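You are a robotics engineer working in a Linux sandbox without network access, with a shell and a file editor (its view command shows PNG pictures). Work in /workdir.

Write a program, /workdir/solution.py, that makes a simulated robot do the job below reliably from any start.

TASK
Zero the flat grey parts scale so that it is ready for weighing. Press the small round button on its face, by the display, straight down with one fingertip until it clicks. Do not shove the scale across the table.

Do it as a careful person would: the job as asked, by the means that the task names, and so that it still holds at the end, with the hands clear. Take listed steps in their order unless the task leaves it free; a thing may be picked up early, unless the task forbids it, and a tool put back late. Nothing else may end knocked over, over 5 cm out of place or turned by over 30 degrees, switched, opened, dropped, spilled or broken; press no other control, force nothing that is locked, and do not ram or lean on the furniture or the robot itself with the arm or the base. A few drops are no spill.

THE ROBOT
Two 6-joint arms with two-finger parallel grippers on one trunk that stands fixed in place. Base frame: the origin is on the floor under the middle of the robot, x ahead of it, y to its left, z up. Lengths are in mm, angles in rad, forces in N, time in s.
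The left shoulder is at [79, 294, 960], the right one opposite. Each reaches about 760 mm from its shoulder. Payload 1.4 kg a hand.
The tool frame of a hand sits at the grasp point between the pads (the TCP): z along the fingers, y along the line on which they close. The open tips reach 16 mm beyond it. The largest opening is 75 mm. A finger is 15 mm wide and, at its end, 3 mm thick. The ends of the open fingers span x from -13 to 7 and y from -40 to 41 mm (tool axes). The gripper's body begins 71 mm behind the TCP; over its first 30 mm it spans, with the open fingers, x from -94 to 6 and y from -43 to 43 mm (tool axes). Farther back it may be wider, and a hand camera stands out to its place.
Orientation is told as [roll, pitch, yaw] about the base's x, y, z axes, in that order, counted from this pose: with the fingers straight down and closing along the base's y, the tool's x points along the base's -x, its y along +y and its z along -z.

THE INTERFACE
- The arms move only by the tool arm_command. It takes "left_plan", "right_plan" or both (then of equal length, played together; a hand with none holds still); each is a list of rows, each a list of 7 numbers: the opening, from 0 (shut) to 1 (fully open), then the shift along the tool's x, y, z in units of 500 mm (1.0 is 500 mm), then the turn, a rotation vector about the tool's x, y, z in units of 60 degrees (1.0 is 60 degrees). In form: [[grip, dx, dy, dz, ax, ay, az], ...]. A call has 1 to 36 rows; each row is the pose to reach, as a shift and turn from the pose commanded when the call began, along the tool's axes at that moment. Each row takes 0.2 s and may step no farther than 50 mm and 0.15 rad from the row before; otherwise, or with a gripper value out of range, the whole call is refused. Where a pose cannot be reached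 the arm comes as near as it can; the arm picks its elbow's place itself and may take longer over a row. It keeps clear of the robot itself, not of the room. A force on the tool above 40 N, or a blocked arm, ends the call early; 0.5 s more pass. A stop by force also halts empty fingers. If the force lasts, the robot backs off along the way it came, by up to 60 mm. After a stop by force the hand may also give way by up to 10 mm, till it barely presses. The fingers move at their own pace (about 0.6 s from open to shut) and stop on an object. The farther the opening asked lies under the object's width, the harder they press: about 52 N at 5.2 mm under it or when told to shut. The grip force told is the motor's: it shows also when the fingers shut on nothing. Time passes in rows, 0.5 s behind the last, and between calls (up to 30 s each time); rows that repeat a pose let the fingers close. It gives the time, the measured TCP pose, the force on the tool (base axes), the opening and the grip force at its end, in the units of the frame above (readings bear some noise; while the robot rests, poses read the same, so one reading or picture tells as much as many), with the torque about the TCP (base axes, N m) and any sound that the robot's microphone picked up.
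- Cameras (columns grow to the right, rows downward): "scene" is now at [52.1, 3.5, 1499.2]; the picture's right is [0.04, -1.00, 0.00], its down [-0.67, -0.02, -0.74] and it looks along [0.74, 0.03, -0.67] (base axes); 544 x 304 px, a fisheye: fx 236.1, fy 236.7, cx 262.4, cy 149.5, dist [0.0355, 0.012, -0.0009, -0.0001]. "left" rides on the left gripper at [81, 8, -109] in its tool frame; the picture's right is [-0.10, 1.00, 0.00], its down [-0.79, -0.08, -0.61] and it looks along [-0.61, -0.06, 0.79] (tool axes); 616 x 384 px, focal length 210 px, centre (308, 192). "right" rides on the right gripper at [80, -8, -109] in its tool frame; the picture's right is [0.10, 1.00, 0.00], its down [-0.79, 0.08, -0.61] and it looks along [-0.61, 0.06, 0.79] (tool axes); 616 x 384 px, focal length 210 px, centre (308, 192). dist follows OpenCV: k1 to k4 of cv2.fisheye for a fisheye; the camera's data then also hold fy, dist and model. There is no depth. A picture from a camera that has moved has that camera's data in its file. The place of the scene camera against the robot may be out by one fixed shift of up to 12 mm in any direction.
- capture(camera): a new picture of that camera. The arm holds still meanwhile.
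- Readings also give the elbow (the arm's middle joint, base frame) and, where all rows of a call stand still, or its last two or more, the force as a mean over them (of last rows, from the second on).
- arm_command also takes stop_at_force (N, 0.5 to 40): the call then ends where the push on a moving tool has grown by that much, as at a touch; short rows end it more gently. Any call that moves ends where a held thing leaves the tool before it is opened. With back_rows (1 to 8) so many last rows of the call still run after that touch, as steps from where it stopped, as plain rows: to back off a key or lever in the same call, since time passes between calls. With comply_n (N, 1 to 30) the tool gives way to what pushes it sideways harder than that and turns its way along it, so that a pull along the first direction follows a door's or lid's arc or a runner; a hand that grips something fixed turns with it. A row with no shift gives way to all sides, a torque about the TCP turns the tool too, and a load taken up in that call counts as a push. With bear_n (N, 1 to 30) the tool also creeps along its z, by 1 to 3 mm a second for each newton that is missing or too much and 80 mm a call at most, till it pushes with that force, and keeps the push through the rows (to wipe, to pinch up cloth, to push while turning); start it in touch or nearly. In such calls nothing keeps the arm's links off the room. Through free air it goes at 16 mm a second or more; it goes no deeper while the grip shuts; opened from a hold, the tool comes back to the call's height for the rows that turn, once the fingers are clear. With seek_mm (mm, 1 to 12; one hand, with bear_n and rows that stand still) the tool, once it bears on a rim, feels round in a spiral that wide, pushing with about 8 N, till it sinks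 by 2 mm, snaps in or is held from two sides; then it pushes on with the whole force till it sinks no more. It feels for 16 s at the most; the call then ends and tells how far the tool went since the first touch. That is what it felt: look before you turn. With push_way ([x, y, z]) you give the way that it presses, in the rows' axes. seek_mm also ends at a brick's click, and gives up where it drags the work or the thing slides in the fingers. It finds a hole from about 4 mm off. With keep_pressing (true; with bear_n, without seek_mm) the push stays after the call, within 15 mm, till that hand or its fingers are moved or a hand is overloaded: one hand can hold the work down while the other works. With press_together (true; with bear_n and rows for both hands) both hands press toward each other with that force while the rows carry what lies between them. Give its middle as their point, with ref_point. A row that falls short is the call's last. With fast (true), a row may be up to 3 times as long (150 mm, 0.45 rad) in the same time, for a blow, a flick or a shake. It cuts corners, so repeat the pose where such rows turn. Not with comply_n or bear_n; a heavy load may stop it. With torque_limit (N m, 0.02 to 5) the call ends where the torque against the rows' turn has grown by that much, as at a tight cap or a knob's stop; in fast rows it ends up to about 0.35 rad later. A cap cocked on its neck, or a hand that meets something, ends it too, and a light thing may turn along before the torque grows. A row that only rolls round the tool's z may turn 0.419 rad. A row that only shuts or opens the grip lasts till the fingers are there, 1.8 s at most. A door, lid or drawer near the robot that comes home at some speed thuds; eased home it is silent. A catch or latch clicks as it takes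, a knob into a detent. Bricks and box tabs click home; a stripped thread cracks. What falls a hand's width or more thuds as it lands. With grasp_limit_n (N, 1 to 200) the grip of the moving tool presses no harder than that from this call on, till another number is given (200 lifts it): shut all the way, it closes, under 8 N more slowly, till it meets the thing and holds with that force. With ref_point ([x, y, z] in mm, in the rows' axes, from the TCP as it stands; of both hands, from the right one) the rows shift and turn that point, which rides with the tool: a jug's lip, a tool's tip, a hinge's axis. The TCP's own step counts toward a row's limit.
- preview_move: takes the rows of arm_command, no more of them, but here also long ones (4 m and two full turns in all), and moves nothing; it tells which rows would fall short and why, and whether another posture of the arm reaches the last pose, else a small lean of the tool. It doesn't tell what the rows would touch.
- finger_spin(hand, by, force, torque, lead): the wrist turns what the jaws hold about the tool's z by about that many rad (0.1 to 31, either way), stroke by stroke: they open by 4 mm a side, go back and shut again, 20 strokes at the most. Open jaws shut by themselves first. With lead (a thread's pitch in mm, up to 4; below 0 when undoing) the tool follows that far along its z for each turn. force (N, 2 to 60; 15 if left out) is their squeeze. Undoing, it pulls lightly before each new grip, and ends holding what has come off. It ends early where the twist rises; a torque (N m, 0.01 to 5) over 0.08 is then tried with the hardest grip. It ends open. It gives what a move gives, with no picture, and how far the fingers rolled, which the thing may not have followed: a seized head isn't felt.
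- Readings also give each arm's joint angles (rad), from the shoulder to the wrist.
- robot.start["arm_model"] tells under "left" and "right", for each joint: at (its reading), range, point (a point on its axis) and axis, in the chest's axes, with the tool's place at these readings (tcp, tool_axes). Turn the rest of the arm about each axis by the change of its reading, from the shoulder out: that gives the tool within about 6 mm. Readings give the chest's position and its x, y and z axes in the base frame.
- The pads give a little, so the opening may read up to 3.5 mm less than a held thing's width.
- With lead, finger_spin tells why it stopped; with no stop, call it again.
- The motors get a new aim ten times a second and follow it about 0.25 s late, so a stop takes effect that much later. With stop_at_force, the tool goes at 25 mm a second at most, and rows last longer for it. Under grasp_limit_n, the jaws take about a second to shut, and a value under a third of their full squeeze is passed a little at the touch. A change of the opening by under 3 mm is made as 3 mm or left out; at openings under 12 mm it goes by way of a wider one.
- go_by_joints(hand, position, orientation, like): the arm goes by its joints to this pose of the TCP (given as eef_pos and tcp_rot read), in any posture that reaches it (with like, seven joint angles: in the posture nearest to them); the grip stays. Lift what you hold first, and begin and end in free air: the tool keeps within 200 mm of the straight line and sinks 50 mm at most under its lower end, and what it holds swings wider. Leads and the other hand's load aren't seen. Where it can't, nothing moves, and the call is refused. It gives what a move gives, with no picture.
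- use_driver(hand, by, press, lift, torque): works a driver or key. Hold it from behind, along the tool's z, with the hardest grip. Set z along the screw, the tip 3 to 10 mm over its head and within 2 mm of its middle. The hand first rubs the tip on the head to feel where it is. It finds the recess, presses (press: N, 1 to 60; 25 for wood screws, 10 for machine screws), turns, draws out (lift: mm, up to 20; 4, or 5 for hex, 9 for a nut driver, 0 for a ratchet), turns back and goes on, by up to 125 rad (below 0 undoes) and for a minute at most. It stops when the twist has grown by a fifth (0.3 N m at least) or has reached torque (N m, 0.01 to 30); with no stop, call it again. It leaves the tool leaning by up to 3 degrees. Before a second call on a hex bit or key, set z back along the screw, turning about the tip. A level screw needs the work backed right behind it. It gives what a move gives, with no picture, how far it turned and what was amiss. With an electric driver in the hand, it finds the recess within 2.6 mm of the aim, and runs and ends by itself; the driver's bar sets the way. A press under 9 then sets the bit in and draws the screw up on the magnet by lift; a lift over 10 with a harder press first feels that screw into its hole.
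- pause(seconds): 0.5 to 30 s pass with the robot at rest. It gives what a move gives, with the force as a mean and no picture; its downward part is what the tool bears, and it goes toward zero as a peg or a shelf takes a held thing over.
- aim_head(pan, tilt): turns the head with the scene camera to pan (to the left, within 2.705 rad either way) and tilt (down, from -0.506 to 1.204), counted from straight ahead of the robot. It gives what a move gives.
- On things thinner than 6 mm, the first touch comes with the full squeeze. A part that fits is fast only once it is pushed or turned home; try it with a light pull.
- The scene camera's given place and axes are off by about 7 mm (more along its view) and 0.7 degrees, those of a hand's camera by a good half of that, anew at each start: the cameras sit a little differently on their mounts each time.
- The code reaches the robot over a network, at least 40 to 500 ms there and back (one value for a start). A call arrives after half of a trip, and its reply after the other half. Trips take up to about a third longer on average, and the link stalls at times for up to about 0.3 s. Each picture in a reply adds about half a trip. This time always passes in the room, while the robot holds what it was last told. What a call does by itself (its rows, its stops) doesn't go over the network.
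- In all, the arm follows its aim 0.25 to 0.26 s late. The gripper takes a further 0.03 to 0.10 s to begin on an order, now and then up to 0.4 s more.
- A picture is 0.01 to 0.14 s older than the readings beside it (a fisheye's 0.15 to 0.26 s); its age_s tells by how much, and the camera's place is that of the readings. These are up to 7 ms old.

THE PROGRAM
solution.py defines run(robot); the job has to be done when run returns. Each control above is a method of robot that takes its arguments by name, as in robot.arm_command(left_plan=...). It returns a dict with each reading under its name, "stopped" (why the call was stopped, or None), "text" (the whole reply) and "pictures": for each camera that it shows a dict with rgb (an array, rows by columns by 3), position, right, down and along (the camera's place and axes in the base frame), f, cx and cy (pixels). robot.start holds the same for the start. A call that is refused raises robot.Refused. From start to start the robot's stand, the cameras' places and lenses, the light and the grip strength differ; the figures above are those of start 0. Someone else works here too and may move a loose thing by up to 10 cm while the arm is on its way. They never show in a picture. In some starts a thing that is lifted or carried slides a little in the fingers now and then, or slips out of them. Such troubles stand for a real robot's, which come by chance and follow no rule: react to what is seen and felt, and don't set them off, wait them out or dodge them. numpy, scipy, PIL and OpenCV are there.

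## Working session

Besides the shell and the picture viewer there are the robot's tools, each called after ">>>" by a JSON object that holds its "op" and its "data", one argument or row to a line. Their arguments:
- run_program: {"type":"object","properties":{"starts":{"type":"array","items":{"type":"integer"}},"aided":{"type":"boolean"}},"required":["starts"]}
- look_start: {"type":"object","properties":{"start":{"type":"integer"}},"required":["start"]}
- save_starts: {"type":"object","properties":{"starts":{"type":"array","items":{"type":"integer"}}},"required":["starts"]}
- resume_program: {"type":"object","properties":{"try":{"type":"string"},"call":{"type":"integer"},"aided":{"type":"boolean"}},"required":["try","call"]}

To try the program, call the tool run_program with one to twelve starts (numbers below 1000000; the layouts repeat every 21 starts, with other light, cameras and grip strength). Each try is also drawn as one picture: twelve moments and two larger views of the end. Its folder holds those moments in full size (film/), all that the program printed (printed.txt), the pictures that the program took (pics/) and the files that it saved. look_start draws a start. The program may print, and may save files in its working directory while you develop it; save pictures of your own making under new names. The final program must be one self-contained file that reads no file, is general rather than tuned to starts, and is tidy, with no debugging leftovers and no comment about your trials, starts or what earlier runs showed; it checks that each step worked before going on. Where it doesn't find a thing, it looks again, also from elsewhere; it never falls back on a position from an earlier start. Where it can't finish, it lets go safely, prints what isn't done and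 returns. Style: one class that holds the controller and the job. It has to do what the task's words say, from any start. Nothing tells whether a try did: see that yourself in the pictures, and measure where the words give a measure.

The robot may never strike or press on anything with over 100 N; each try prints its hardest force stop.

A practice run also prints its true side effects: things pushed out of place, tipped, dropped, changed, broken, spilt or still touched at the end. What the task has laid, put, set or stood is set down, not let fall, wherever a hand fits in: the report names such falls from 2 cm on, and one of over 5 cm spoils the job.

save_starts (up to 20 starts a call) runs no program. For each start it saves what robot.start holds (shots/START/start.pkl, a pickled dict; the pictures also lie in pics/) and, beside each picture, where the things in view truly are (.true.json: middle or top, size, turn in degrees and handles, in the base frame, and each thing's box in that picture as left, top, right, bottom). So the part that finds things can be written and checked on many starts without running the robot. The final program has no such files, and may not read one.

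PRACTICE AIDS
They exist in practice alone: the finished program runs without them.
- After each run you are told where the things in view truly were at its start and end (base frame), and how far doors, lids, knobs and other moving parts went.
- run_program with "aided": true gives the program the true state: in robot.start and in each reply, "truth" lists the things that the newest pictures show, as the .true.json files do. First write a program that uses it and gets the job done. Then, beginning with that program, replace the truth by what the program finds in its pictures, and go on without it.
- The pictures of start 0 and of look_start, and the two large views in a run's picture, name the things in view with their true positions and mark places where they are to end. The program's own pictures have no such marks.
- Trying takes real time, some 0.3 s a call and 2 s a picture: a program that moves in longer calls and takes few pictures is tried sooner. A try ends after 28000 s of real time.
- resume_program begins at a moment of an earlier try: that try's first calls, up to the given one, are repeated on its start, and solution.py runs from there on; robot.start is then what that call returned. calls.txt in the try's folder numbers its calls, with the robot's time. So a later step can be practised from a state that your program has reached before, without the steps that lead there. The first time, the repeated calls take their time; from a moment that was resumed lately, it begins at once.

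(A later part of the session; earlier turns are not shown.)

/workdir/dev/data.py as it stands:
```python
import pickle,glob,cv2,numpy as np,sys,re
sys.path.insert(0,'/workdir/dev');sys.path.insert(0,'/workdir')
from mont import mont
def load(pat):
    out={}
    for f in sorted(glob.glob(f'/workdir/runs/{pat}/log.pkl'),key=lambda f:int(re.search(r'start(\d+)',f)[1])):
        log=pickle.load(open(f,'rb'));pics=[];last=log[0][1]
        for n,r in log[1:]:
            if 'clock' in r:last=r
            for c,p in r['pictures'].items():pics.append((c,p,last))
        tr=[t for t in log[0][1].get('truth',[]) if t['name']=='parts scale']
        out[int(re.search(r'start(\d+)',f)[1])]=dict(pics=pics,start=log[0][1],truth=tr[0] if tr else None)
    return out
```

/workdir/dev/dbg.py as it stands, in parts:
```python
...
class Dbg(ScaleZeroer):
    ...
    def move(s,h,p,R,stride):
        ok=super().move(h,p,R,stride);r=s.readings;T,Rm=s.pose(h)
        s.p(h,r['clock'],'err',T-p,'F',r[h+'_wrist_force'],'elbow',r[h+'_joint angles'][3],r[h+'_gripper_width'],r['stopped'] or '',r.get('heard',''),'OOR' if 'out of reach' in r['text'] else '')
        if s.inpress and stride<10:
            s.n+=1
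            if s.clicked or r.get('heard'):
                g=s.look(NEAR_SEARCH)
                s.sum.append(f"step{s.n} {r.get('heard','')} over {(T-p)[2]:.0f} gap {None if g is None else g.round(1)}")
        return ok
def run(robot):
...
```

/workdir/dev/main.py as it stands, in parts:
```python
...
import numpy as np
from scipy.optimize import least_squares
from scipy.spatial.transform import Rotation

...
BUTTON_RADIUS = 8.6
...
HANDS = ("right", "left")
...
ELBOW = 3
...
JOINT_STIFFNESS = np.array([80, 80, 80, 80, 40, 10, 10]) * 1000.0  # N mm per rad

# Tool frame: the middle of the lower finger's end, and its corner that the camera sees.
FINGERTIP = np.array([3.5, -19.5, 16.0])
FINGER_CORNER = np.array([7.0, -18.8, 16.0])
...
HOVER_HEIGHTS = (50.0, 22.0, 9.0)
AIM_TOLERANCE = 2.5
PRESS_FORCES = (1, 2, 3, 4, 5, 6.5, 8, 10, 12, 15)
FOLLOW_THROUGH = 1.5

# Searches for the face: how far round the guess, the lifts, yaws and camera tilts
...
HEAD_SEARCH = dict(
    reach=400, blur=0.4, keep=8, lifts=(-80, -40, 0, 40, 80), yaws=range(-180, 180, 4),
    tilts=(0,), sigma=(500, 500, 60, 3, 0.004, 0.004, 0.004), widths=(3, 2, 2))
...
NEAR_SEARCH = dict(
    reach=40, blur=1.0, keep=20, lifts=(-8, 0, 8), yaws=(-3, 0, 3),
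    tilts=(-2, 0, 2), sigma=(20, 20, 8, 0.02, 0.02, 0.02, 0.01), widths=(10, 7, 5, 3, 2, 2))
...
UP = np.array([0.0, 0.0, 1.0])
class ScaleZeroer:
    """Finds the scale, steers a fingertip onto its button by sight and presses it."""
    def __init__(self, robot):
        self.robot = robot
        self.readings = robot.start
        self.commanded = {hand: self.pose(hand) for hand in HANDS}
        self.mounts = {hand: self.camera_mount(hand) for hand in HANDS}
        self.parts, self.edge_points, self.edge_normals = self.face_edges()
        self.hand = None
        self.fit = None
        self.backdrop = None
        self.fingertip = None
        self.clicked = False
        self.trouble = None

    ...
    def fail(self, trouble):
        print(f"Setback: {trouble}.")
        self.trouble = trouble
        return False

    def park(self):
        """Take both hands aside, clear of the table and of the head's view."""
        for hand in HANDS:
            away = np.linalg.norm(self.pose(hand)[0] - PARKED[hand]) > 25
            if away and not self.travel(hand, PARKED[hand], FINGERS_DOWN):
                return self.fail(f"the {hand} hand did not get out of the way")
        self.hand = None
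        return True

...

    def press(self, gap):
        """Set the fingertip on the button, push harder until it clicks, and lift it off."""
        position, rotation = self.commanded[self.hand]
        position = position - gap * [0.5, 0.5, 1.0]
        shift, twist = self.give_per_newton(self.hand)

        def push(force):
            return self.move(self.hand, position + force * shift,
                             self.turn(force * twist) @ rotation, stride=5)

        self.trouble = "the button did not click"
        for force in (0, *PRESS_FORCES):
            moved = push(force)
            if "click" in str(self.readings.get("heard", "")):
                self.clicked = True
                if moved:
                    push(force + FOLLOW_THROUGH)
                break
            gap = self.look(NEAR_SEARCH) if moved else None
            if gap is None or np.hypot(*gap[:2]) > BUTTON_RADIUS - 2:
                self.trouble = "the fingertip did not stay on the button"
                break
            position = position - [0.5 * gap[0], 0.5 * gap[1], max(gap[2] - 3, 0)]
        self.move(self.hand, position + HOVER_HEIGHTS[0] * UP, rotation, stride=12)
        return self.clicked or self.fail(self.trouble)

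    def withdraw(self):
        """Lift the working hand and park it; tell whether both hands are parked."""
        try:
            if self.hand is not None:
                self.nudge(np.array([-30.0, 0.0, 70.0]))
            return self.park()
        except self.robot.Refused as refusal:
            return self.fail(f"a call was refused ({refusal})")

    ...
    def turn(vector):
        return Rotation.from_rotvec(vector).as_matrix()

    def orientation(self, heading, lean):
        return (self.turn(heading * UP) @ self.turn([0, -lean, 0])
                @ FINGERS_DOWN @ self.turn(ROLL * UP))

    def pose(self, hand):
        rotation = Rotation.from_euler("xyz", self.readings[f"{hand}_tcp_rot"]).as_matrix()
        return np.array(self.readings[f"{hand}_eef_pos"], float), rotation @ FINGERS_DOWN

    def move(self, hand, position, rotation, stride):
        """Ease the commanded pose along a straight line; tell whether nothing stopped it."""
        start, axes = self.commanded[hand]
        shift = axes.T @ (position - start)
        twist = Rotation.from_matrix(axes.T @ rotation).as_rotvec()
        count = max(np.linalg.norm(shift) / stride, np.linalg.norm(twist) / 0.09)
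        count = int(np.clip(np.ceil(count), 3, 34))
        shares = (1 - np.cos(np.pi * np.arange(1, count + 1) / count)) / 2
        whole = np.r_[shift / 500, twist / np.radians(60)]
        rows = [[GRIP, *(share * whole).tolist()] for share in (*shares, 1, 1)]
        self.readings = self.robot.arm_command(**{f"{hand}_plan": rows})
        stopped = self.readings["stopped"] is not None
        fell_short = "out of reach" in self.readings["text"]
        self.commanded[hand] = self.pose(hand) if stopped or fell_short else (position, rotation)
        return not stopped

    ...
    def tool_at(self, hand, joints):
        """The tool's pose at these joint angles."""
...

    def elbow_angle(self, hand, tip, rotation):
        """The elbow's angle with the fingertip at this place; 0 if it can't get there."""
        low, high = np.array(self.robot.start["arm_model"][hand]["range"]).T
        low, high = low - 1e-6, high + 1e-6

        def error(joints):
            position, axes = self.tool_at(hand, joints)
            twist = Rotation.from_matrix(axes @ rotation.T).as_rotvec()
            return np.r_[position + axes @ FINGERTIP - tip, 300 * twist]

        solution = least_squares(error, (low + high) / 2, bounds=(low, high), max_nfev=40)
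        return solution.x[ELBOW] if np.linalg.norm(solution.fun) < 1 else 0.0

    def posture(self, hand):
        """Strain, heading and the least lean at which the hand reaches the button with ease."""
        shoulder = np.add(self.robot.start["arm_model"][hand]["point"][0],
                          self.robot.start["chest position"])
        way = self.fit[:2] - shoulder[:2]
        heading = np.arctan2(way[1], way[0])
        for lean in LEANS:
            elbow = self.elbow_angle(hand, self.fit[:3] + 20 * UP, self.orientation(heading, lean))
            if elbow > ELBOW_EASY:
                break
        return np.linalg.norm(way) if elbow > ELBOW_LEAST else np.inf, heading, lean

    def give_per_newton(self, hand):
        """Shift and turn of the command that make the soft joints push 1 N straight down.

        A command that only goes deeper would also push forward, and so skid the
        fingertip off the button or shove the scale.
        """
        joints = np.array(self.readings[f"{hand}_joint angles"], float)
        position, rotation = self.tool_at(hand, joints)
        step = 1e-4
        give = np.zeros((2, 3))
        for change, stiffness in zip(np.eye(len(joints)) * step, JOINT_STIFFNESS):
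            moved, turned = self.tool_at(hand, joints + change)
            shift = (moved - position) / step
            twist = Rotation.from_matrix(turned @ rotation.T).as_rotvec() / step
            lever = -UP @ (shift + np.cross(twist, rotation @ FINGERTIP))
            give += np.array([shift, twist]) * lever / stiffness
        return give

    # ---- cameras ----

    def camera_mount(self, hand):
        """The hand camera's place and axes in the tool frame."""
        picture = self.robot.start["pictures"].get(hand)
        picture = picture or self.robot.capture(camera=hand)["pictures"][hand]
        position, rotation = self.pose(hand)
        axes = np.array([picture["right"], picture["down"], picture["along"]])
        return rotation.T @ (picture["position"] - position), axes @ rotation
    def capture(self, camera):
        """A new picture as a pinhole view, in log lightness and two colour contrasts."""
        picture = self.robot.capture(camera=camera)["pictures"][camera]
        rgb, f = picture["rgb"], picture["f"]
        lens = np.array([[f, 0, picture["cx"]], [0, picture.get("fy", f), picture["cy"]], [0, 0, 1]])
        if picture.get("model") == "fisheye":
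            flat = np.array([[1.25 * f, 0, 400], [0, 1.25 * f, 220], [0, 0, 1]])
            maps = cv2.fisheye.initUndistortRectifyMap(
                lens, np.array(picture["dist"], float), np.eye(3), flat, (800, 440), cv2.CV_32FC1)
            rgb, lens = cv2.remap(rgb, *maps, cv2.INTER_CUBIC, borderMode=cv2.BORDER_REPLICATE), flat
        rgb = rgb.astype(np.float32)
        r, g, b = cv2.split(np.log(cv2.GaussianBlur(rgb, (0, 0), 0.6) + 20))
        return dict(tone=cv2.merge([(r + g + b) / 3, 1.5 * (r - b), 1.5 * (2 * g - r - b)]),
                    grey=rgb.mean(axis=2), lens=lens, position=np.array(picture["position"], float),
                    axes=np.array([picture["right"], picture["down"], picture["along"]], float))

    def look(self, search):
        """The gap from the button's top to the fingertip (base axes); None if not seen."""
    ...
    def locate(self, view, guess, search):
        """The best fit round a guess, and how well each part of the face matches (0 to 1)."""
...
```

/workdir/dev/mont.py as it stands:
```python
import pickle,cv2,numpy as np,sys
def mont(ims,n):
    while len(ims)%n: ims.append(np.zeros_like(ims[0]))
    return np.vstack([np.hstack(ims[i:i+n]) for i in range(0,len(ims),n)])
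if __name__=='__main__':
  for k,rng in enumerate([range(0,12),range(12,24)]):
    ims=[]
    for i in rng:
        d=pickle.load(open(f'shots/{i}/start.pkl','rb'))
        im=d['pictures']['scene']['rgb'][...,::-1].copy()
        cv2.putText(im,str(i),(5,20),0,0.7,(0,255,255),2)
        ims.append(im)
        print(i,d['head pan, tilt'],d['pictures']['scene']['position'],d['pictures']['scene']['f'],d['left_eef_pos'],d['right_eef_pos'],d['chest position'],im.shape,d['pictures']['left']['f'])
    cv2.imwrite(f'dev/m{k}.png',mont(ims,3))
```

>>> {"op": "run_program", "data": {
  "starts": [4,0,3,9,8,17]
}}

```text
start 4: the program ran to its end; ended at 30 s after 17 calls; force stops 0; side effects: none; picture: runs/006_start4/film.png
truly, at the start (base frame, mm): parts scale middle [741.0, -1.0, 776.0], turned -90.0 degrees
truly, at the end (base frame, mm): parts scale middle [741.0, -1.0, 776.0], turned -90.0 degrees
Setback: the button is out of reach.
Setback: the button is out of reach.
Setback: the button is out of reach.
Setback: the button is out of reach.
Setback: the button is out of reach.
Not done: the scale is not zeroed, because the button is out of reach.
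None lean 62 looks 5 minq 0.42

start 0: the program ran to its end; ended at 34 s after 17 calls; force stops 0; side effects: none; picture: runs/006_start0/film.png
truly, at the start (base frame, mm): parts scale middle [790.0, 75.0, 771.0], turned -87.0 degrees
truly, at the end (base frame, mm): parts scale middle [790.0, 75.0, 771.0], turned -87.0 degrees
Setback: the button is out of reach.
Setback: the button is out of reach.
Setback: the button is out of reach.
Setback: the button is out of reach.
Setback: the button is out of reach.
Not done: the scale is not zeroed, because the button is out of reach.
None lean 62 looks 5 minq 0.36

start 3: the program ran to its end; ended at 29 s after 17 calls; force stops 0; side effects: none; picture: runs/006_start3/film.png
truly, at the start (base frame, mm): parts scale middle [800.0, 55.0, 776.0], turned -90.0 degrees
truly, at the end (base frame, mm): parts scale middle [800.0, 55.0, 776.0], turned -90.0 degrees
Setback: the button is out of reach.
Setback: the button is out of reach.
Setback: the button is out of reach.
Setback: the button is out of reach.
Setback: the button is out of reach.
Not done: the scale is not zeroed, because the button is out of reach.
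None lean 62 looks 5 minq 0.38

start 9: the program ran to its end; ended at 29 s after 17 calls; force stops 0; side effects: none; picture: runs/006_start9/film.png
truly, at the start (base frame, mm): parts scale middle [783.0, 114.0, 770.0], turned -85.0 degrees
truly, at the end (base frame, mm): parts scale middle [783.0, 114.0, 770.0], turned -85.0 degrees
Setback: the button is out of reach.
Setback: the button is out of reach.
Setback: the button is out of reach.
Setback: the button is out of reach.
Setback: the button is out of reach.
Not done: the scale is not zeroed, because the button is out of reach.
None lean 62 looks 5 minq 0.38

start 8: the program ran to its end; ended at 35 s after 17 calls; force stops 0; side effects: none; picture: runs/006_start8/film.png
truly, at the start (base frame, mm): parts scale middle [749.0, -27.0, 765.0], turned -94.0 degrees
truly, at the end (base frame, mm): parts scale middle [749.0, -27.0, 765.0], turned -94.0 degrees
Setback: the button is out of reach.
Setback: the button is out of reach.
Setback: the button is out of reach.
Setback: the button is out of reach.
Setback: the button is out of reach.
Not done: the scale is not zeroed, because the button is out of reach.
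None lean 62 looks 5 minq 0.37

start 17: the program ran to its end; ended at 36 s after 17 calls; force stops 0; side effects: none; picture: runs/006_start17/film.png
truly, at the start (base frame, mm): parts scale middle [746.0, 116.0, 765.0], turned -87.0 degrees
truly, at the end (base frame, mm): parts scale middle [746.0, 116.0, 765.0], turned -87.0 degrees
Setback: the button is out of reach.
Setback: the button is out of reach.
Setback: the button is out of reach.
Setback: the button is out of reach.
Setback: the button is out of reach.
Not done: the scale is not zeroed, because the button is out of reach.
None lean 62 looks 5 minq 0.43
```

```bash
cd /workdir; head -6 runs/006_start4/dbg.txt; grep -h head runs/006_*/dbg.txt | awk 'NR%3==1'; cat > dev/t7.py <<'E'
import sys,time;sys.path.insert(0,'dev')
from data import *
from main import *
class Rb: start=pickle.load(open('shots/4/start.pkl','rb'))
z=ScaleZeroer(Rb());z.fit=np.array([655,-55,787.,0,0,0,0])
print(z.tool_at('right',np.array(Rb.start['right_joint angles'])),Rb.start['right_eef_pos'])
import main
ls=main.least_squares
def l2(*a,**k):
    r=ls(*a,**k);print(r.x.round(2),np.linalg.norm(r.fun),r.nfev,r.status);return r
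main.least_squares=l2
z.elbow_angle('right',z.fit[:3],z.orientation(.39,.8))
E
python dev/t7.py
```

```text
right 2.2 err [-0.5  0.6  0.8] F [3.1, 0.0, 0.2] elbow 1.777 35.0   
left 4.6 err [ 2.5 -1.  -1.4] F [2.7, -0.9, 1.2] elbow 1.777 35.0   
head [651.6 -35.4 793.1] [-89.9] [60. 37. 11. 42.]
posture right [inf] [24.1 62. ]
posture left [inf] [-29.5  62. ]
head [650.9 -35.4 793.7] [-89.8] [61. 38. 10. 43.]
head [696.4  34.3 794.9] [-88.] [57. 25.  8. 37.]
head [694.9  34.4 795.4] [-88.3] [58. 26.  7. 37.]
head [658.3  66.  771. ] [-87.6] [58. 41. 17. 43.]
head [656.3  65.8 772.6] [-87.7] [58. 41. 16. 43.]
head [715.6   4.9 794.6] [-89.7] [60. 24. 10. 38.]
head [651.6 -35.4 793.1] [-89.9] [60. 37. 11. 42.]
head [650.5 -35.3 794.1] [-89.8] [61. 38. 11. 43.]
head [648.  -69.2 809.8] [-94.2] [56. 26. 12. 38.]
head [647.4 -69.3 810.9] [-94.2] [56. 27. 13. 38.]
head [704.1  50.8 804. ] [-84.7] [58. 35.  0. 38.]
(array([ 292.29122227, -160.65987667, 1011.12894554]), array([[-1.00000306,  0.00204295, -0.00158914],
       [ 0.00205025,  1.00000011,  0.00467324],
       [ 0.00159008,  0.00457555, -1.00000414]])) [292.1, -160.3, 1010.9]
[ 0.29  0.98  0.    1.39 -0.06  1.48  1.55] 23.466184188255042 40 0
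```

```bash
cd /workdir; python - <<'E'
s=open('dev/main.py').read()
a=s.index('    def elbow_angle');b=s.index('    def posture')
s=s[:a]+'''    def jacobian(self, hand, joints):
        """The tool's shift and turn per radian of each joint, one row a joint."""
        position, rotation = self.tool_at(hand, joints)
        step = 1e-3
        poses = [self.tool_at(hand, joints + change) for change in np.eye(len(joints)) * step]
        shifts = np.array([moved - position for moved, _ in poses])
        twists = Rotation.from_matrix([turned @ rotation.T for _, turned in poses]).as_rotvec()
        return shifts / step, twists / step

    def elbow_angle(self, hand, tip, rotation):
        """The elbow's angle with the fingertip at this place; 0 if it can't get there."""
        low, high = np.array(self.robot.start["arm_model"][hand]["range"]).T
        joints = (low + high) / 2
        for _ in range(40):
            position, axes = self.tool_at(hand, joints)
            twist = Rotation.from_matrix(rotation @ axes.T).as_rotvec()
            error = np.r_[tip - rotation @ FINGERTIP - position, 300 * twist]
            if np.linalg.norm(error) < 0.2:
                return joints[ELBOW]
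            shifts, twists = self.jacobian(hand, joints)
            slopes = np.c_[shifts, 300 * twists]
            step = np.linalg.solve(slopes @ slopes.T + 100 * np.eye(len(joints)), slopes @ error)
            joints = np.clip(joints + step / max(1, np.abs(step).max() / 0.3), low, high)
        return 0.0

'''+s[b:]
a=s.index('        position, rotation = self.tool_at(hand, joints)\n        step = 1e-4');b=s.index('    # ---- cameras')
s=s[:a]+'''        shifts, twists = self.jacobian(hand, joints)
        levers = (shifts + np.cross(twists, self.pose(hand)[1] @ FINGERTIP)) @ -UP
        give = levers / JOINT_STIFFNESS
        return give @ shifts, give @ twists

'''+s[b:]
s=s.replace("from scipy.optimize import least_squares\n","")
open('dev/main.py','w').write(s)
E
cat > dev/t7.py <<'E'
import sys,time;sys.path.insert(0,'dev')
from data import *
from main import *
class Rb: start=pickle.load(open('shots/4/start.pkl','rb'))
z=ScaleZeroer(Rb())
for b in ([560,-100,780],[655,-55,787],[690,20,780],[714,0,787],[714,0,810],[735,0,780],[750,0,780],[770,0,780]):
    z.fit=np.r_[b,0,0,0,0.];t=time.time()
    for h in HANDS:
        d,hd,l=z.posture(h);print(b,h,round(d,0),round(np.degrees(l)),round(z.elbow_angle(h,z.fit[:3],z.orientation(hd,l)),2),end=' | ')
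    print(round(time.time()-t,2))
z.readings=dict(z.readings);z.readings['left_joint angles']=[0.52, 1.388,0, 0.59, 0.216, 1.642, -1.602]
print(z.give_per_newton('left'))
E
python dev/t7.py; cat dev/main.py dev/dbg.py > solution.py
```

```text
[560, -100, 780] right 539.0 20 1.24 | [560, -100, 780] left 640.0 34 0.83 | 0.11
[655, -55, 787] right 644.0 36 0.89 | [655, -55, 787] left 693.0 48 0.81 | 0.35
[690, 20, 780] right 707.0 54 0.87 | [690, 20, 780] left 690.0 48 0.86 | 0.47
[714, 0, 787] right 720.0 58 0.84 | [714, 0, 787] left 720.0 58 0.84 | 0.58
[714, 0, 810] right 720.0 58 0.85 | [714, 0, 810] left 720.0 58 0.85 | 0.61
[735, 0, 780] right 739.0 62 0.68 | [735, 0, 780] left 739.0 62 0.68 | 0.71
[750, 0, 780] right inf 62 0.0 | [750, 0, 780] left inf 62 0.0 | 0.79
[770, 0, 780] right inf 62 0.0 | [770, 0, 780] left inf 62 0.0 | 0.82
(array([-2.60855205,  1.08922333, -9.78407783]), array([ 0.00707218,  0.01818878, -0.00059063]))
```

>>> {"op": "run_program", "data": {
  "starts": [4,0,3,9,8,17]
}}

```text
start 4: the program ran to its end; ended at 40 s after 22 calls; force stops 0; side effects: none; picture: runs/007_start4/film.png
truly, at the start (base frame, mm): parts scale middle [741.0, -1.0, 776.0], turned -90.0 degrees
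truly, at the end (base frame, mm): parts scale middle [741.0, -1.0, 776.0], turned -90.0 degrees
truly, parts that move: parts scale tare button slides from 0 (shut) to 2 (open) mm: -0 at the start, -0 to 2 on the way, -0 at the end
Done: the scale's button was pressed and clicked.
right lean 40 looks 8 minq 0.56 step1 click over 12 gap [ 2.1 -1.1  0.7] | step2 click over 22 gap [ 2.1 -0.6 -0.6]

start 0: the program ran to its end; ended at 51 s after 24 calls; force stops 0; side effects: none; picture: runs/007_start0/film.png
truly, at the start (base frame, mm): parts scale middle [790.0, 75.0, 771.0], turned -87.0 degrees
truly, at the end (base frame, mm): parts scale tare button middle [707.0, 16.0, 781.0], slid to -0.0 (shut 0.0, open 2.0); parts scale middle [790.0, 75.0, 771.0], turned -87.0 degrees
truly, parts that move: parts scale tare button slides from 0 (shut) to 2 (open) mm: -0 at the start, -0 to 2 on the way, -0 at the end
Done: the scale's button was pressed and clicked.
left lean 52 looks 9 minq 0.48 step2 click over 15 gap [ 1.7 -0.3  2.9] | step3  over 27 gap [ 2.4 -0.6  1.4]

start 3: the program ran to its end; ended at 47 s after 26 calls; force stops 0; side effects: none; picture: runs/007_start3/film.png
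truly, at the start (base frame, mm): parts scale middle [800.0, 55.0, 776.0], turned -90.0 degrees
truly, at the end (base frame, mm): parts scale tare button middle [714.0, -1.0, 786.0], slid to -0.0 (shut 0.0, open 2.0); parts scale middle [800.0, 55.0, 776.0], turned -90.0 degrees
truly, parts that move: parts scale tare button slides from 0 (shut) to 2 (open) mm: -0 at the start, -0 to 1.3 on the way, -0 at the end
Done: the scale's button was pressed and clicked.
left lean 56 looks 10 minq 0.56 step3 click over 28 gap [ 3.  -1.3  2.6] | step4  over 41 gap [ 3.1 -1.3  2.1]

start 9: the program ran to its end; ended at 49 s after 30 calls; force stops 0; side effects: none; picture: runs/007_start9/film.png
truly, at the start (base frame, mm): parts scale middle [783.0, 114.0, 770.0], turned -85.0 degrees
truly, at the end (base frame, mm): parts scale tare button middle [703.0, 51.0, 780.0], slid to -0.0 (shut 0.0, open 2.0); parts scale middle [783.0, 114.0, 770.0], turned -85.0 degrees
truly, parts that move: parts scale tare button slides from 0 (shut) to 2 (open) mm: -0 at the start, -0 to 2 on the way, -0 at the end
Done: the scale's button was pressed and clicked.
left lean 48 looks 12 minq 0.4 step3 click over 20 gap [ 2.  -0.8  0.9] | step4  over 30 gap [ 3.1 -1.3 -0.5]

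start 8: the program ran to its end; ended at 51 s after 26 calls; force stops 0; side effects: none; picture: runs/007_start8/film.png
truly, at the start (base frame, mm): parts scale middle [749.0, -27.0, 765.0], turned -94.0 degrees
truly, at the end (base frame, mm): parts scale middle [749.0, -27.0, 765.0], turned -94.0 degrees
truly, parts that move: parts scale tare button slides from 0 (shut) to 2 (open) mm: -0 at the start, -0 to 1.9 on the way, -0 at the end
Done: the scale's button was pressed and clicked.
right lean 36 looks 10 minq 0.48 step2 click over 11 gap [ 1.  -1.1  1. ] | step3  over 21 gap [ 1.8 -0.8  0.4]

start 17: the program ran to its end; ended at 53 s after 24 calls; force stops 0; side effects: none; picture: runs/007_start17/film.png
truly, at the start (base frame, mm): parts scale middle [746.0, 116.0, 765.0], turned -87.0 degrees
truly, at the end (base frame, mm): parts scale tare button middle [663.0, 56.0, 775.0], slid to -0.0 (shut 0.0, open 2.0); parts scale middle [746.0, 116.0, 765.0], turned -87.0 degrees
truly, parts that move: parts scale tare button slides from 0 (shut) to 2 (open) mm: -0 at the start, -0 to 1.9 on the way, -0 at the end
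Done: the scale's button was pressed and clicked.
left lean 36 looks 9 minq 0.46 step2 click over 15 gap [ 1.  -1.6  0.8] | step3  over 26 gap [ 0.8 -1.5  0.9]
```

```bash
cd /workdir; for k in 3 9 4; do cat runs/007_start$k/dbg.txt | cut -c1-150 | tail -n +3 | head -n -1; echo; done
cat > dev/crops.py <<'E'
import sys,glob,cv2,re;sys.path.insert(0,'dev')
from mont import mont
ims=[]
for d in sorted(glob.glob(f'runs/{sys.argv[1]}_start*')):
    f=sorted(glob.glob(d+'/pics/*_left.png')+glob.glob(d+'/pics/*_right.png'))[-1]
    im=cv2.resize(cv2.imread(f)[130:200,245:315],None,fx=3.4,fy=3.4,interpolation=cv2.INTER_CUBIC);cv2.putText(im,d.split('start')[1],(5,20),0,.6,(0,0,255),2);ims.append(im)
cv2.imwrite('dev/v.png',mont(ims,6))
E
python dev/crops.py 007
```

```text
head [714.5   4.6 796.5] [-89.7] [59. 24.  9. 38.]
posture right [721.9] [24.9 58. ]
posture left [718.1] [-24.3  58. ]
left 15.5 err [-3.3 -0.6  1. ] F [-6.3, 2.2, 0.3] elbow 1.25 35.1   
    gap [-31.8  59.1 124.2] b [709.5   7.2 795.2] w [-88.5   3.9   1.   -1.1] q [58. 60. 73. 62.] tip [ 0. -0.  0.]
posture left [712.4] [-24.3  56. ]
left 18.7 err [4.6 0.4 4.7] F [-12.6, 8.5, 0.0] elbow 1.014 35.1   
    gap [-16.2  20.7  82.3] b [707.3   3.4 792. ] w [-88.6   4.3   1.1  -1.1] q [67. 68. 73. 69.] tip [ 1.6  1.3 -3. ]
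left 22.3 err [5.2 1.  5.2] F [-3.2, 2.1, -0.2] elbow 0.759 35.1   
    gap [ 0.3  0.6 50. ] b [707.7   3.8 792.2] w [-88.6   4.7   1.2  -1.1] q [68. 67. 77. 70.] tip [ 1.3  1.2 -2.6]
left 24.5 err [6.2 0.2 9.2] F [0.7, 0.2, 2.2] elbow 0.766 35.1   
    gap [ 0.7 -0.  26.4] b [707.4   3.5 790.9] w [-88.5   4.9   1.3  -1.1] q [57. 67. 80. 65.] tip [ 1.3  1.2 -2.6]
left 26.5 err [6.3 0.2 7.1] F [-4.2, 3.5, 1.9] elbow 0.768 35.1   
    gap [-0.1 -0.1  7. ] b [707.6   3.5 791.4] w [-88.5   4.8   1.2  -1.1] q [57. 63. 55. 58.] tip [ 1.3  1.2 -2.5]
PRESS
left 28.5 err [ 7.  -0.4 10.1] F [-8.5, 5.3, 3.0] elbow 0.768 35.1   
    gap [ 0.8 -0.6  3.1] b [707.4   3.2 790.8] w [-88.4   4.8   1.2  -1.1] q [58. 62. 62. 60.] tip [ 1.3  1.2 -2.5]
left 30.4 err [10.9 -2.1 19.4] F [0.7, -1.3, 2.4] elbow 0.773 34.8   
    gap [ 1.7 -0.6  3.6] b [707.5   3.1 790.8] w [-88.5   4.7   1.1  -1.1] q [57. 60. 59. 58.] tip [ 1.9  1.4 -3.5]
left 32.4 err [15.4 -3.5 28.4] F [4.4, -2.3, 3.4] elbow 0.787 34.8  click 
    gap [ 3.  -1.3  2.6] b [707.7   3.1 790.3] w [-88.5   4.8   1.1  -1.1] q [55. 62. 58. 58.] tip [ 1.9  1.4 -3.5]
left 34.8 err [19.1 -5.6 41.5] F [-7.6, 3.2, 4.1] elbow 0.787 34.8   
    gap [ 3.1 -1.3  2.1] b [707.    2.7 789.3] w [-88.6   4.8   1.   -1. ] q [55. 61. 53. 56.] tip [ 1.9  1.4 -3.5]
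left 37.8 err [  1.6   3.  -19.8] F [0.1, 0.8, -2.1] elbow 0.799 35.1   
left 40.7 err [  5.2   1.  -12. ] F [6.8, -3.1, -0.7] elbow 0.979 35.1   

head [705.1  51.1 801.9] [-85.] [60. 35.  3. 39.]
posture right [734.3] [28.6 62. ]
posture left [691.4] [-21.1  48. ]
left 14.6 err [-2.2  0.4  6.1] F [-5.4, 3.1, 0.0] elbow 1.122 34.9   
    gap [-33.7  61.9 148.7] b [702.9  42.  790.9] w [-83.5  -1.1  -0.4  -1.4] q [68. 53. 77. 66.] tip [ 0. -0.  0.]
posture left [692.7] [-21.9  48. ]
left 18.0 err [-0.1  2.5 -0.9] F [-7.1, 3.3, 1.3] elbow 0.965 34.9   
    gap [-16.4   9.7  84.9] b [694.8  30.9 793.6] w [-83.3  -3.    1.1  -1.6] q [58. 51. 80. 62.] tip [-4.5  4.2 -2. ]
left 21.5 err [2.1 0.8 1.6] F [-7.3, 3.5, 0.8] elbow 0.785 34.9   
    gap [ 2.5 -1.7 53.2] b [695.8  31.5 792.5] w [-83.5  -2.7   0.7  -1.5] q [62. 48. 79. 63.] tip [-4.5  4.2 -2. ]
left 23.7 err [ 3.  -0.7  5.3] F [-0.5, 1.3, 2.2] elbow 0.848 34.9   
    gap [ 0.5 -2.5 26.4] b [695.7  33.3 791.3] w [-83.4  -2.3   0.8  -1.6] q [43. 53. 84. 56.] tip [-4.5  4.2 -2. ]
left 25.7 err [ 2.6 -1.6  4.7] F [5.2, -2.6, 1.2] elbow 0.878 34.9   
    gap [-1.1 -2.4  8.1] b [696.8  35.3 790.7] w [-83.4  -1.9   0.7  -1.6] q [40. 53. 66. 50.] tip [-4.5  4.2 -2. ]
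left 27.7 err [ 1.8 -2.5  2.5] F [-1.8, 1.2, 1.0] elbow 0.876 34.9   
    gap [-1.4 -2.3  7.3] b [697.7  37.3 789.9] w [-83.4  -1.6   0.5  -1.6] q [42. 54. 67. 51.] tip [-4.5  4.2 -2. ]
left 29.7 err [ 1.  -3.1  0.9] F [-2.1, 1.6, 1.8] elbow 0.876 34.9   
    gap [-0.9 -1.2  7.2] b [698.   37.6 789.9] w [-83.4  -1.6   0.5  -1.6] q [42. 53. 65. 50.] tip [-4.5  4.2 -2. ]
PRESS
left 31.8 err [ 0.4 -3.4  3.7] F [-1.8, -0.3, 2.6] elbow 0.878 34.9   
    gap [-1.2 -0.8  3.3] b [698.5  38.5 788.9] w [-83.5  -1.2   0.4  -1.6] q [46. 64. 65. 55.] tip [-4.5  4.2 -2. ]
left 33.8 err [ 5.  -4.2 12.1] F [-3.2, 1.5, 2.8] elbow 0.873 34.9   
    gap [ 1.4 -0.2  2.4] b [697.9  37.9 789.5] w [-83.4  -1.5   0.4  -1.6] q [38. 52. 59. 47.] tip [-4.5  4.2 -2. ]
left 35.8 err [ 8.8 -5.5 19.9] F [-2.4, 0.2, 2.9] elbow 0.873 34.9  click 
    gap [ 2.  -0.8  0.9] b [697.6  37.  790.1] w [-83.4  -1.8   0.4  -1.6] q [34. 39. 53. 40.] tip [-4.7  4.2 -1.6]
left 37.8 err [14.2 -7.4 30.5] F [-5.5, 3.0, 5.1] elbow 0.864 34.9   
    gap [ 3.1 -1.3 -0.5] b [697.6  37.  789.1] w [-83.5  -1.6   0.2  -1.6] q [36. 49. 45. 41.] tip [-4.7  4.2 -1.7]
left 40.6 err [ -1.3  -0.4 -18.6] F [1.5, -1.0, -1.8] elbow 0.853 34.9   
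left 43.6 err [  3.9  -0.8 -13.6] F [7.3, -2.7, -0.1] elbow 0.993 34.9   

head [647.4 -35.2 795.2] [-89.8] [58. 41. 13. 43.]
posture right [644.4] [24.3 36. ]
posture left [676.4] [-29.7  44. ]
right 13.2 err [-2.9 -3.9  2.2] F [-7.7, -2.4, 0.0] elbow 1.086 35.0   
    gap [-76.5  31.8 143.5] b [671.6 -56.7 786.5] w [-91.3  -1.3  -3.9   1.7] q [68. 21. 68. 56.] tip [-3.6  0.1  5.4]
posture right [658.3] [21.7 40. ]
right 16.9 err [1.4 5.  3.3] F [-5.5, -1.4, 0.2] elbow 0.976 35.0   
    gap [-7.2 -3.3 86. ] b [674.7 -58.4 787.6] w [-91.3  -1.8  -4.    1.7] q [70. 44. 79. 66.] tip [-3.6  0.1  5.4]
right 20.4 err [2.4 4.  2.5] F [-6.9, -1.0, 0.8] elbow 0.953 35.0   
    gap [ 1.1 -1.5 49.4] b [674.7 -58.2 787.3] w [-91.4  -1.9  -3.9   1.7] q [62. 46. 75. 61.] tip [-3.6  0.1  5.4]
right 22.8 err [ 5.7  4.5 10.6] F [-1.4, -0.3, 1.9] elbow 0.986 35.0   
    gap [ 4.4 -0.4 30.5] b [674.2 -57.3 787.4] w [-91.3  -2.   -3.9   1.7] q [53. 56. 73. 59.] tip [-3.6  0.1  5.4]
right 25.0 err [ 7.7  3.8 11.4] F [1.3, 0.6, 1.6] elbow 1.038 35.0   
    gap [ 2.2 -1.   9.9] b [673.8 -57.1 787.4] w [-91.2  -2.1  -4.    1.7] q [56. 68. 64. 61.] tip [-3.6  0.1  5.4]
PRESS
right 27.1 err [ 8.2  3.8 12. ] F [-0.5, 0.3, 3.1] elbow 1.054 35.0  click 
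    gap [ 2.1 -1.1  0.7] b [673.5 -56.4 787.2] w [-91.2  -2.   -4.    1.6] q [56. 70. 53. 59.] tip [-3.6  0.1  5.4]
right 29.2 err [12.4  6.2 21.6] F [-5.9, -2.3, 4.2] elbow 1.059 34.8  click 
    gap [ 2.1 -0.6 -0.6] b [673.4 -56.1 787.1] w [-91.1  -1.9  -4.1   1.6] q [56. 72. 47. 58.] tip [-3.2  0.1  4.7]
right 32.0 err [  1.6   2.2 -14.9] F [0.0, -1.2, -3.0] elbow 1.026 35.0   
right 35.0 err [ 5.7  2.8 -9.2] F [5.0, 0.9, -0.6] elbow 1.138 35.0   
```

View /workdir/dev/v.png

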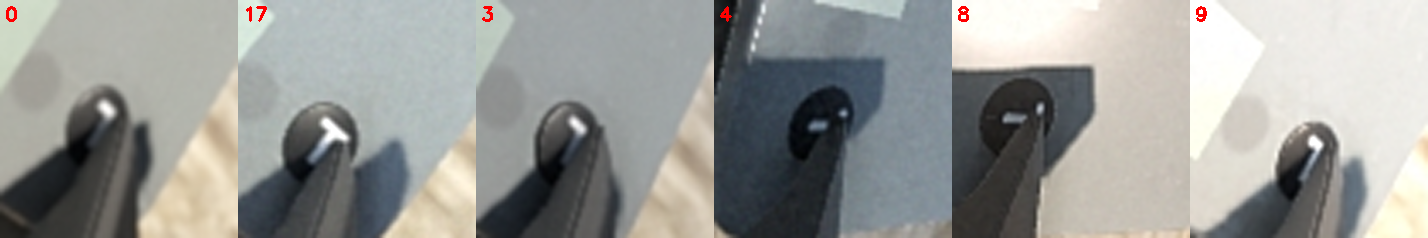

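```bash
cd /workdir; python - <<'E'
s=open('dev/main.py').read()
a=s.index('    def press(');b=s.index('    def withdraw')
s=s[:a]+'''    def press(self, gap):
        """Set the fingertip on the button, push it home through its click, and lift off."""
        position, rotation = self.commanded[self.hand]
        position = position - gap * [0.5, 0.5, 1.0]
        shift, twist = self.give_per_newton(self.hand)
        self.sounds = ""
        trouble = "the button did not click"
        enough = MOST_FORCE
        for force in itertools.count(0, FORCE_STEP):
            moved = self.move(self.hand, position + force * shift,
                              self.turn(force * twist) @ rotation, stride=5)
            if "click" in self.sounds:
                enough = min(enough, force + FOLLOW_THROUGH)
            if force >= enough:
                break
            gap = self.look(NEAR_SEARCH) if moved else None
            if gap is None or np.hypot(*gap[:2]) > BUTTON_RADIUS - 2:
                trouble = "the fingertip did not stay on the button"
                break
            position = position - [0.6 * gap[0], 0.6 * gap[1], max(gap[2] - 3, 0)]
        self.clicked = "click" in self.sounds
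        self.move(self.hand, position + HOVER_HEIGHTS[0] * UP, rotation, stride=12)
        return self.clicked or self.fail(trouble)

'''+s[b:]
s=s.replace("PRESS_FORCES = (1, 2, 3, 4, 5, 6.5, 8, 10, 12, 15)\nFOLLOW_THROUGH = 1.5\n","FORCE_STEP = 1.5\nFOLLOW_THROUGH = 3.0  # beyond the click, to seat the button\nMOST_FORCE = 15.0\n")
s=s.replace("FINGERTIP = np.array([3.5, -19.5, 16.0])","FINGERTIP = np.array([3.5, -22.0, 16.0])").replace("the middle of the lower finger's end, and its corner","where the lower finger's end touches down, and its corner")
s=s.replace("        self.clicked = False\n","        self.sounds = \"\"\n        self.clicked = False\n")
s=s.replace('''        self.readings = self.robot.arm_command(**{f"{hand}_plan": rows})''','''        self.readings = self.listen(self.robot.arm_command(**{f"{hand}_plan": rows}))''')
s=s.replace('''        picture = self.robot.capture(camera=camera)["pictures"][camera]''','''        picture = self.listen(self.robot.capture(camera=camera))["pictures"][camera]''')
s=s.replace('''    def park(self):''','''    def listen(self, reply):
        self.sounds += str(reply.get("heard", ""))
        return reply

    def park(self):''')
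open('dev/main.py','w').write(s)
s=open('dev/dbg.py').read()
a=s.index('        if s.inpress and');b=s.index('        return ok')
s=s[:a]+'''        if s.inpress and stride<10 and r.get('heard'): s.sum.append(str(r['heard']))
'''+s[b:]
s=s.replace("        return g\n","        if s.inpress:s.sum.append(str(None if g is None else g.round(1).tolist()))\n        return g\n")
s=s.replace("        ok=super().move","        if s.inpress and stride>10:s.look(NEAR_SEARCH)\n        ok=super().move")
open('dev/dbg.py','w').write(s)
E
cat dev/main.py dev/dbg.py > solution.py
cat > dev/t8.py <<'E'
import sys,time,json;sys.path.insert(0,'dev')
from data import *
from main import *
np.set_printoptions(suppress=True,linewidth=220,precision=1)
class Rb:
    def capture(s,camera):return {'pictures':{camera:s.pic}}
Q=lambda m:(np.array(list(m.values()))*100).round()
for k in range(0,40):
    rb=Rb();rb.start=pickle.load(open(f'shots/{k}/start.pkl','rb'));z=ScaleZeroer(rb);rb.pic=rb.start['pictures']['scene']
    tr=json.load(open(f'shots/{k}/pics/000_scene.true.json'))['things'][-1];yaw=np.radians(tr['yaw']);b=tr['centre']+z.turn(yaw*UP)@[54.7,-86,11.6]
    v=z.capture('scene');f,m=z.locate(v,np.r_[750,0,780,-np.pi/2,0,0,0],HEAD_SEARCH)
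    l,t,r,bt=tr['box'];rgb=rb.pic['rgb'].copy();mask=np.zeros(rgb.shape[:2],'u1');mask[t-3:bt+6,l-3:r+4]=1;rb.pic['rgb']=cv2.inpaint(rgb,mask,3,cv2.INPAINT_TELEA)
    f2,m2=z.locate(z.capture('scene'),np.r_[850,0,780,-np.pi/2,0,0,0],HEAD_SEARCH)
    print(k,(f[:3]-b).round(),round(np.degrees(f[3]-yaw)),Q(m),'  neg',f2[:3].round(),Q(m2))
E
python dev/t8.py
```

```text
0 [-4. 20.  6.] 0 [60. 32. 10. 40.]   neg [584. 219. 834.] [19.  9. 33. 20.]
1 [  74. -119.   46.] 134 [15. 18. 53. 25.]   neg [935. -22. 871.] [12.  9. 53. 21.]
2 [-16.  10.  13.] 1 [50. 24. 13. 35.]   neg [ 737. -193.  737.] [17.  3. 38. 19.]
3 [ 2. -1.  8.] 0 [40. 18. 16. 29.]   neg [ 535. -211.  863.] [25. 15. 23. 22.]
4 [-7. 18.  6.] 0 [58. 40. 32. 47.]   neg [1175.  155.  863.] [20. 13. 52. 26.]
5 [0. 2. 8.] 0 [44. 28. 13. 32.]   neg [1114. -188.  879.] [44.  8.  7. 26.]
6 [-8.  4. 26.] 0 [40. 25. 21. 32.]   neg [923. 161. 724.] [12.  2. 60. 22.]
7 [-5. 14. -0.] 0 [54. 26. 17. 38.]   neg [930.  -9. 867.] [14.  8. 49. 21.]
8 [ 13.  16. -30.] -31 [25. 10. 21. 20.]   neg [ 535. -263.  846.] [12. 13. 17. 14.]
9 [ 1. -3. 21.] 0 [56. 29.  3. 36.]   neg [614. 213. 800.] [29. 21. 27. 26.]
10 [-132.  611.   53.] -124 [29. 10. 31. 25.]   neg [1074.  392.  702.] [23. 12. 29. 22.]
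11 [-5.  7. -2.] 0 [57. 24.  6. 36.]   neg [ 766. -140.  829.] [13. 11. 58. 24.]
12 [-5. 13.  8.] 1 [60. 32. 15. 42.]   neg [607. 227. 787.] [24.  5. 18. 18.]
13 [-4.  4.  7.] -1 [49. 29. 23. 37.]   neg [ 711. -117.  872.] [13. 10. 54. 23.]
14 [-11.   6.  12.] 0 [57. 26. 11. 38.]   neg [ 618. -183.  772.] [23. 16. 18. 20.]
15 [-17.   2.  10.] -1 [43. 20. 10. 29.]   neg [ 762. -191.  735.] [27. 10. 19. 21.]
16 [-2. -5. 30.] 3 [27. 19. 19. 23.]   neg [ 873. -301.  848.] [27.  2. 33. 22.]
17 [-5.  8. -7.] 0 [58. 24. 15. 38.]   neg [1167.  266.  828.] [16.  9. 49. 23.]
18 [-9. -9.  5.] 0 [55. 27.  9. 37.]   neg [ 529. -158.  858.] [25. 16. 35. 25.]
19 [-5. 20. 31.] 0 [49. 17. 19. 34.]   neg [880. 399. 726.] [30.  8. 16. 21.]
20 [ 24. 269.  34.] -138 [19. 10. 42. 23.]   neg [708. 299. 809.] [17.  9. 42. 22.]
21 [-9.  2. -3.] -1 [53. 16. 20. 35.]   neg [ 670. -116.  716.] [12. 12. 41. 19.]
22 [-12.   3.  31.] 0 [52. 28. 26. 39.]   neg [710. -55. 858.] [17.  1. 19. 13.]
23 [-6. 13. 24.] 1 [45. 24. 16. 32.]   neg [864. 378. 691.] [32. 12. 18. 24.]
24 [ 39. -35. -72.] -29 [17. 10. 34. 19.]   neg [646.  45. 755.] [13. 13. 22. 15.]
25 [ -3. -10.   2.] -1 [52. 29. 18. 38.]   neg [743. 128. 759.] [19. 13. 47. 25.]
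26 [-34.   3. -10.] -31 [28. 15. 30. 25.]   neg [737. -55. 862.] [14. 13. 40. 20.]
27 [-9.  2.  6.] 1 [50. 34. 20. 39.]   neg [622. 171. 803.] [23.  5. 20. 18.]
28 [ 142. -249.  -17.] 89 [32.  7. 19. 23.]   neg [ 867. -277.  755.] [12. 17. 43. 21.]
29 [ 4. 19. 33.] 1 [43. 33. 17. 34.]   neg [1114.  361.  706.] [24.  9. 32. 22.]
30 [ -5. -15.  19.] 0 [59. 31. 12. 40.]   neg [ 883. -301.  774.] [18. 20. 50. 27.]
31 [ 3. -3. 16.] -1 [58. 30.  9. 39.]   neg [783. 188. 780.] [17. 10. 35. 20.]
32 [  95. -159.   33.] 89 [28. 10. 12. 19.]   neg [ 855. -277.  717.] [21.  7. 36. 21.]
33 [-15.   3.  23.] 0 [58. 34. 27. 44.]   neg [ 935. -292.  722.] [27.  2. 31. 22.]
34 [-9.  5. 10.] 0 [52. 21. 12. 34.]   neg [1020.   77.  824.] [25. 21.  1. 18.]
35 [-6.  4.  8.] 1 [49. 29. 16. 35.]   neg [716. -83. 878.] [10. 17. 51. 22.]
36 [-2.  5. 19.] 0 [37. 35. 13. 31.]   neg [ 716. -178.  817.] [19.  9. 31. 20.]
37 [-13.  -6.   6.] 0 [57. 30. 17. 40.]   neg [647. 270. 717.] [19.  8. 44. 22.]
38 [-6.  4. 12.] 0 [55. 27. 15. 38.]   neg [1209. -125.  746.] [16. 22. 32. 21.]
39 [-6. -8.  9.] 0 [58. 27. 14. 39.]   neg [798. 293. 732.] [15.  7. 40. 20.]
```

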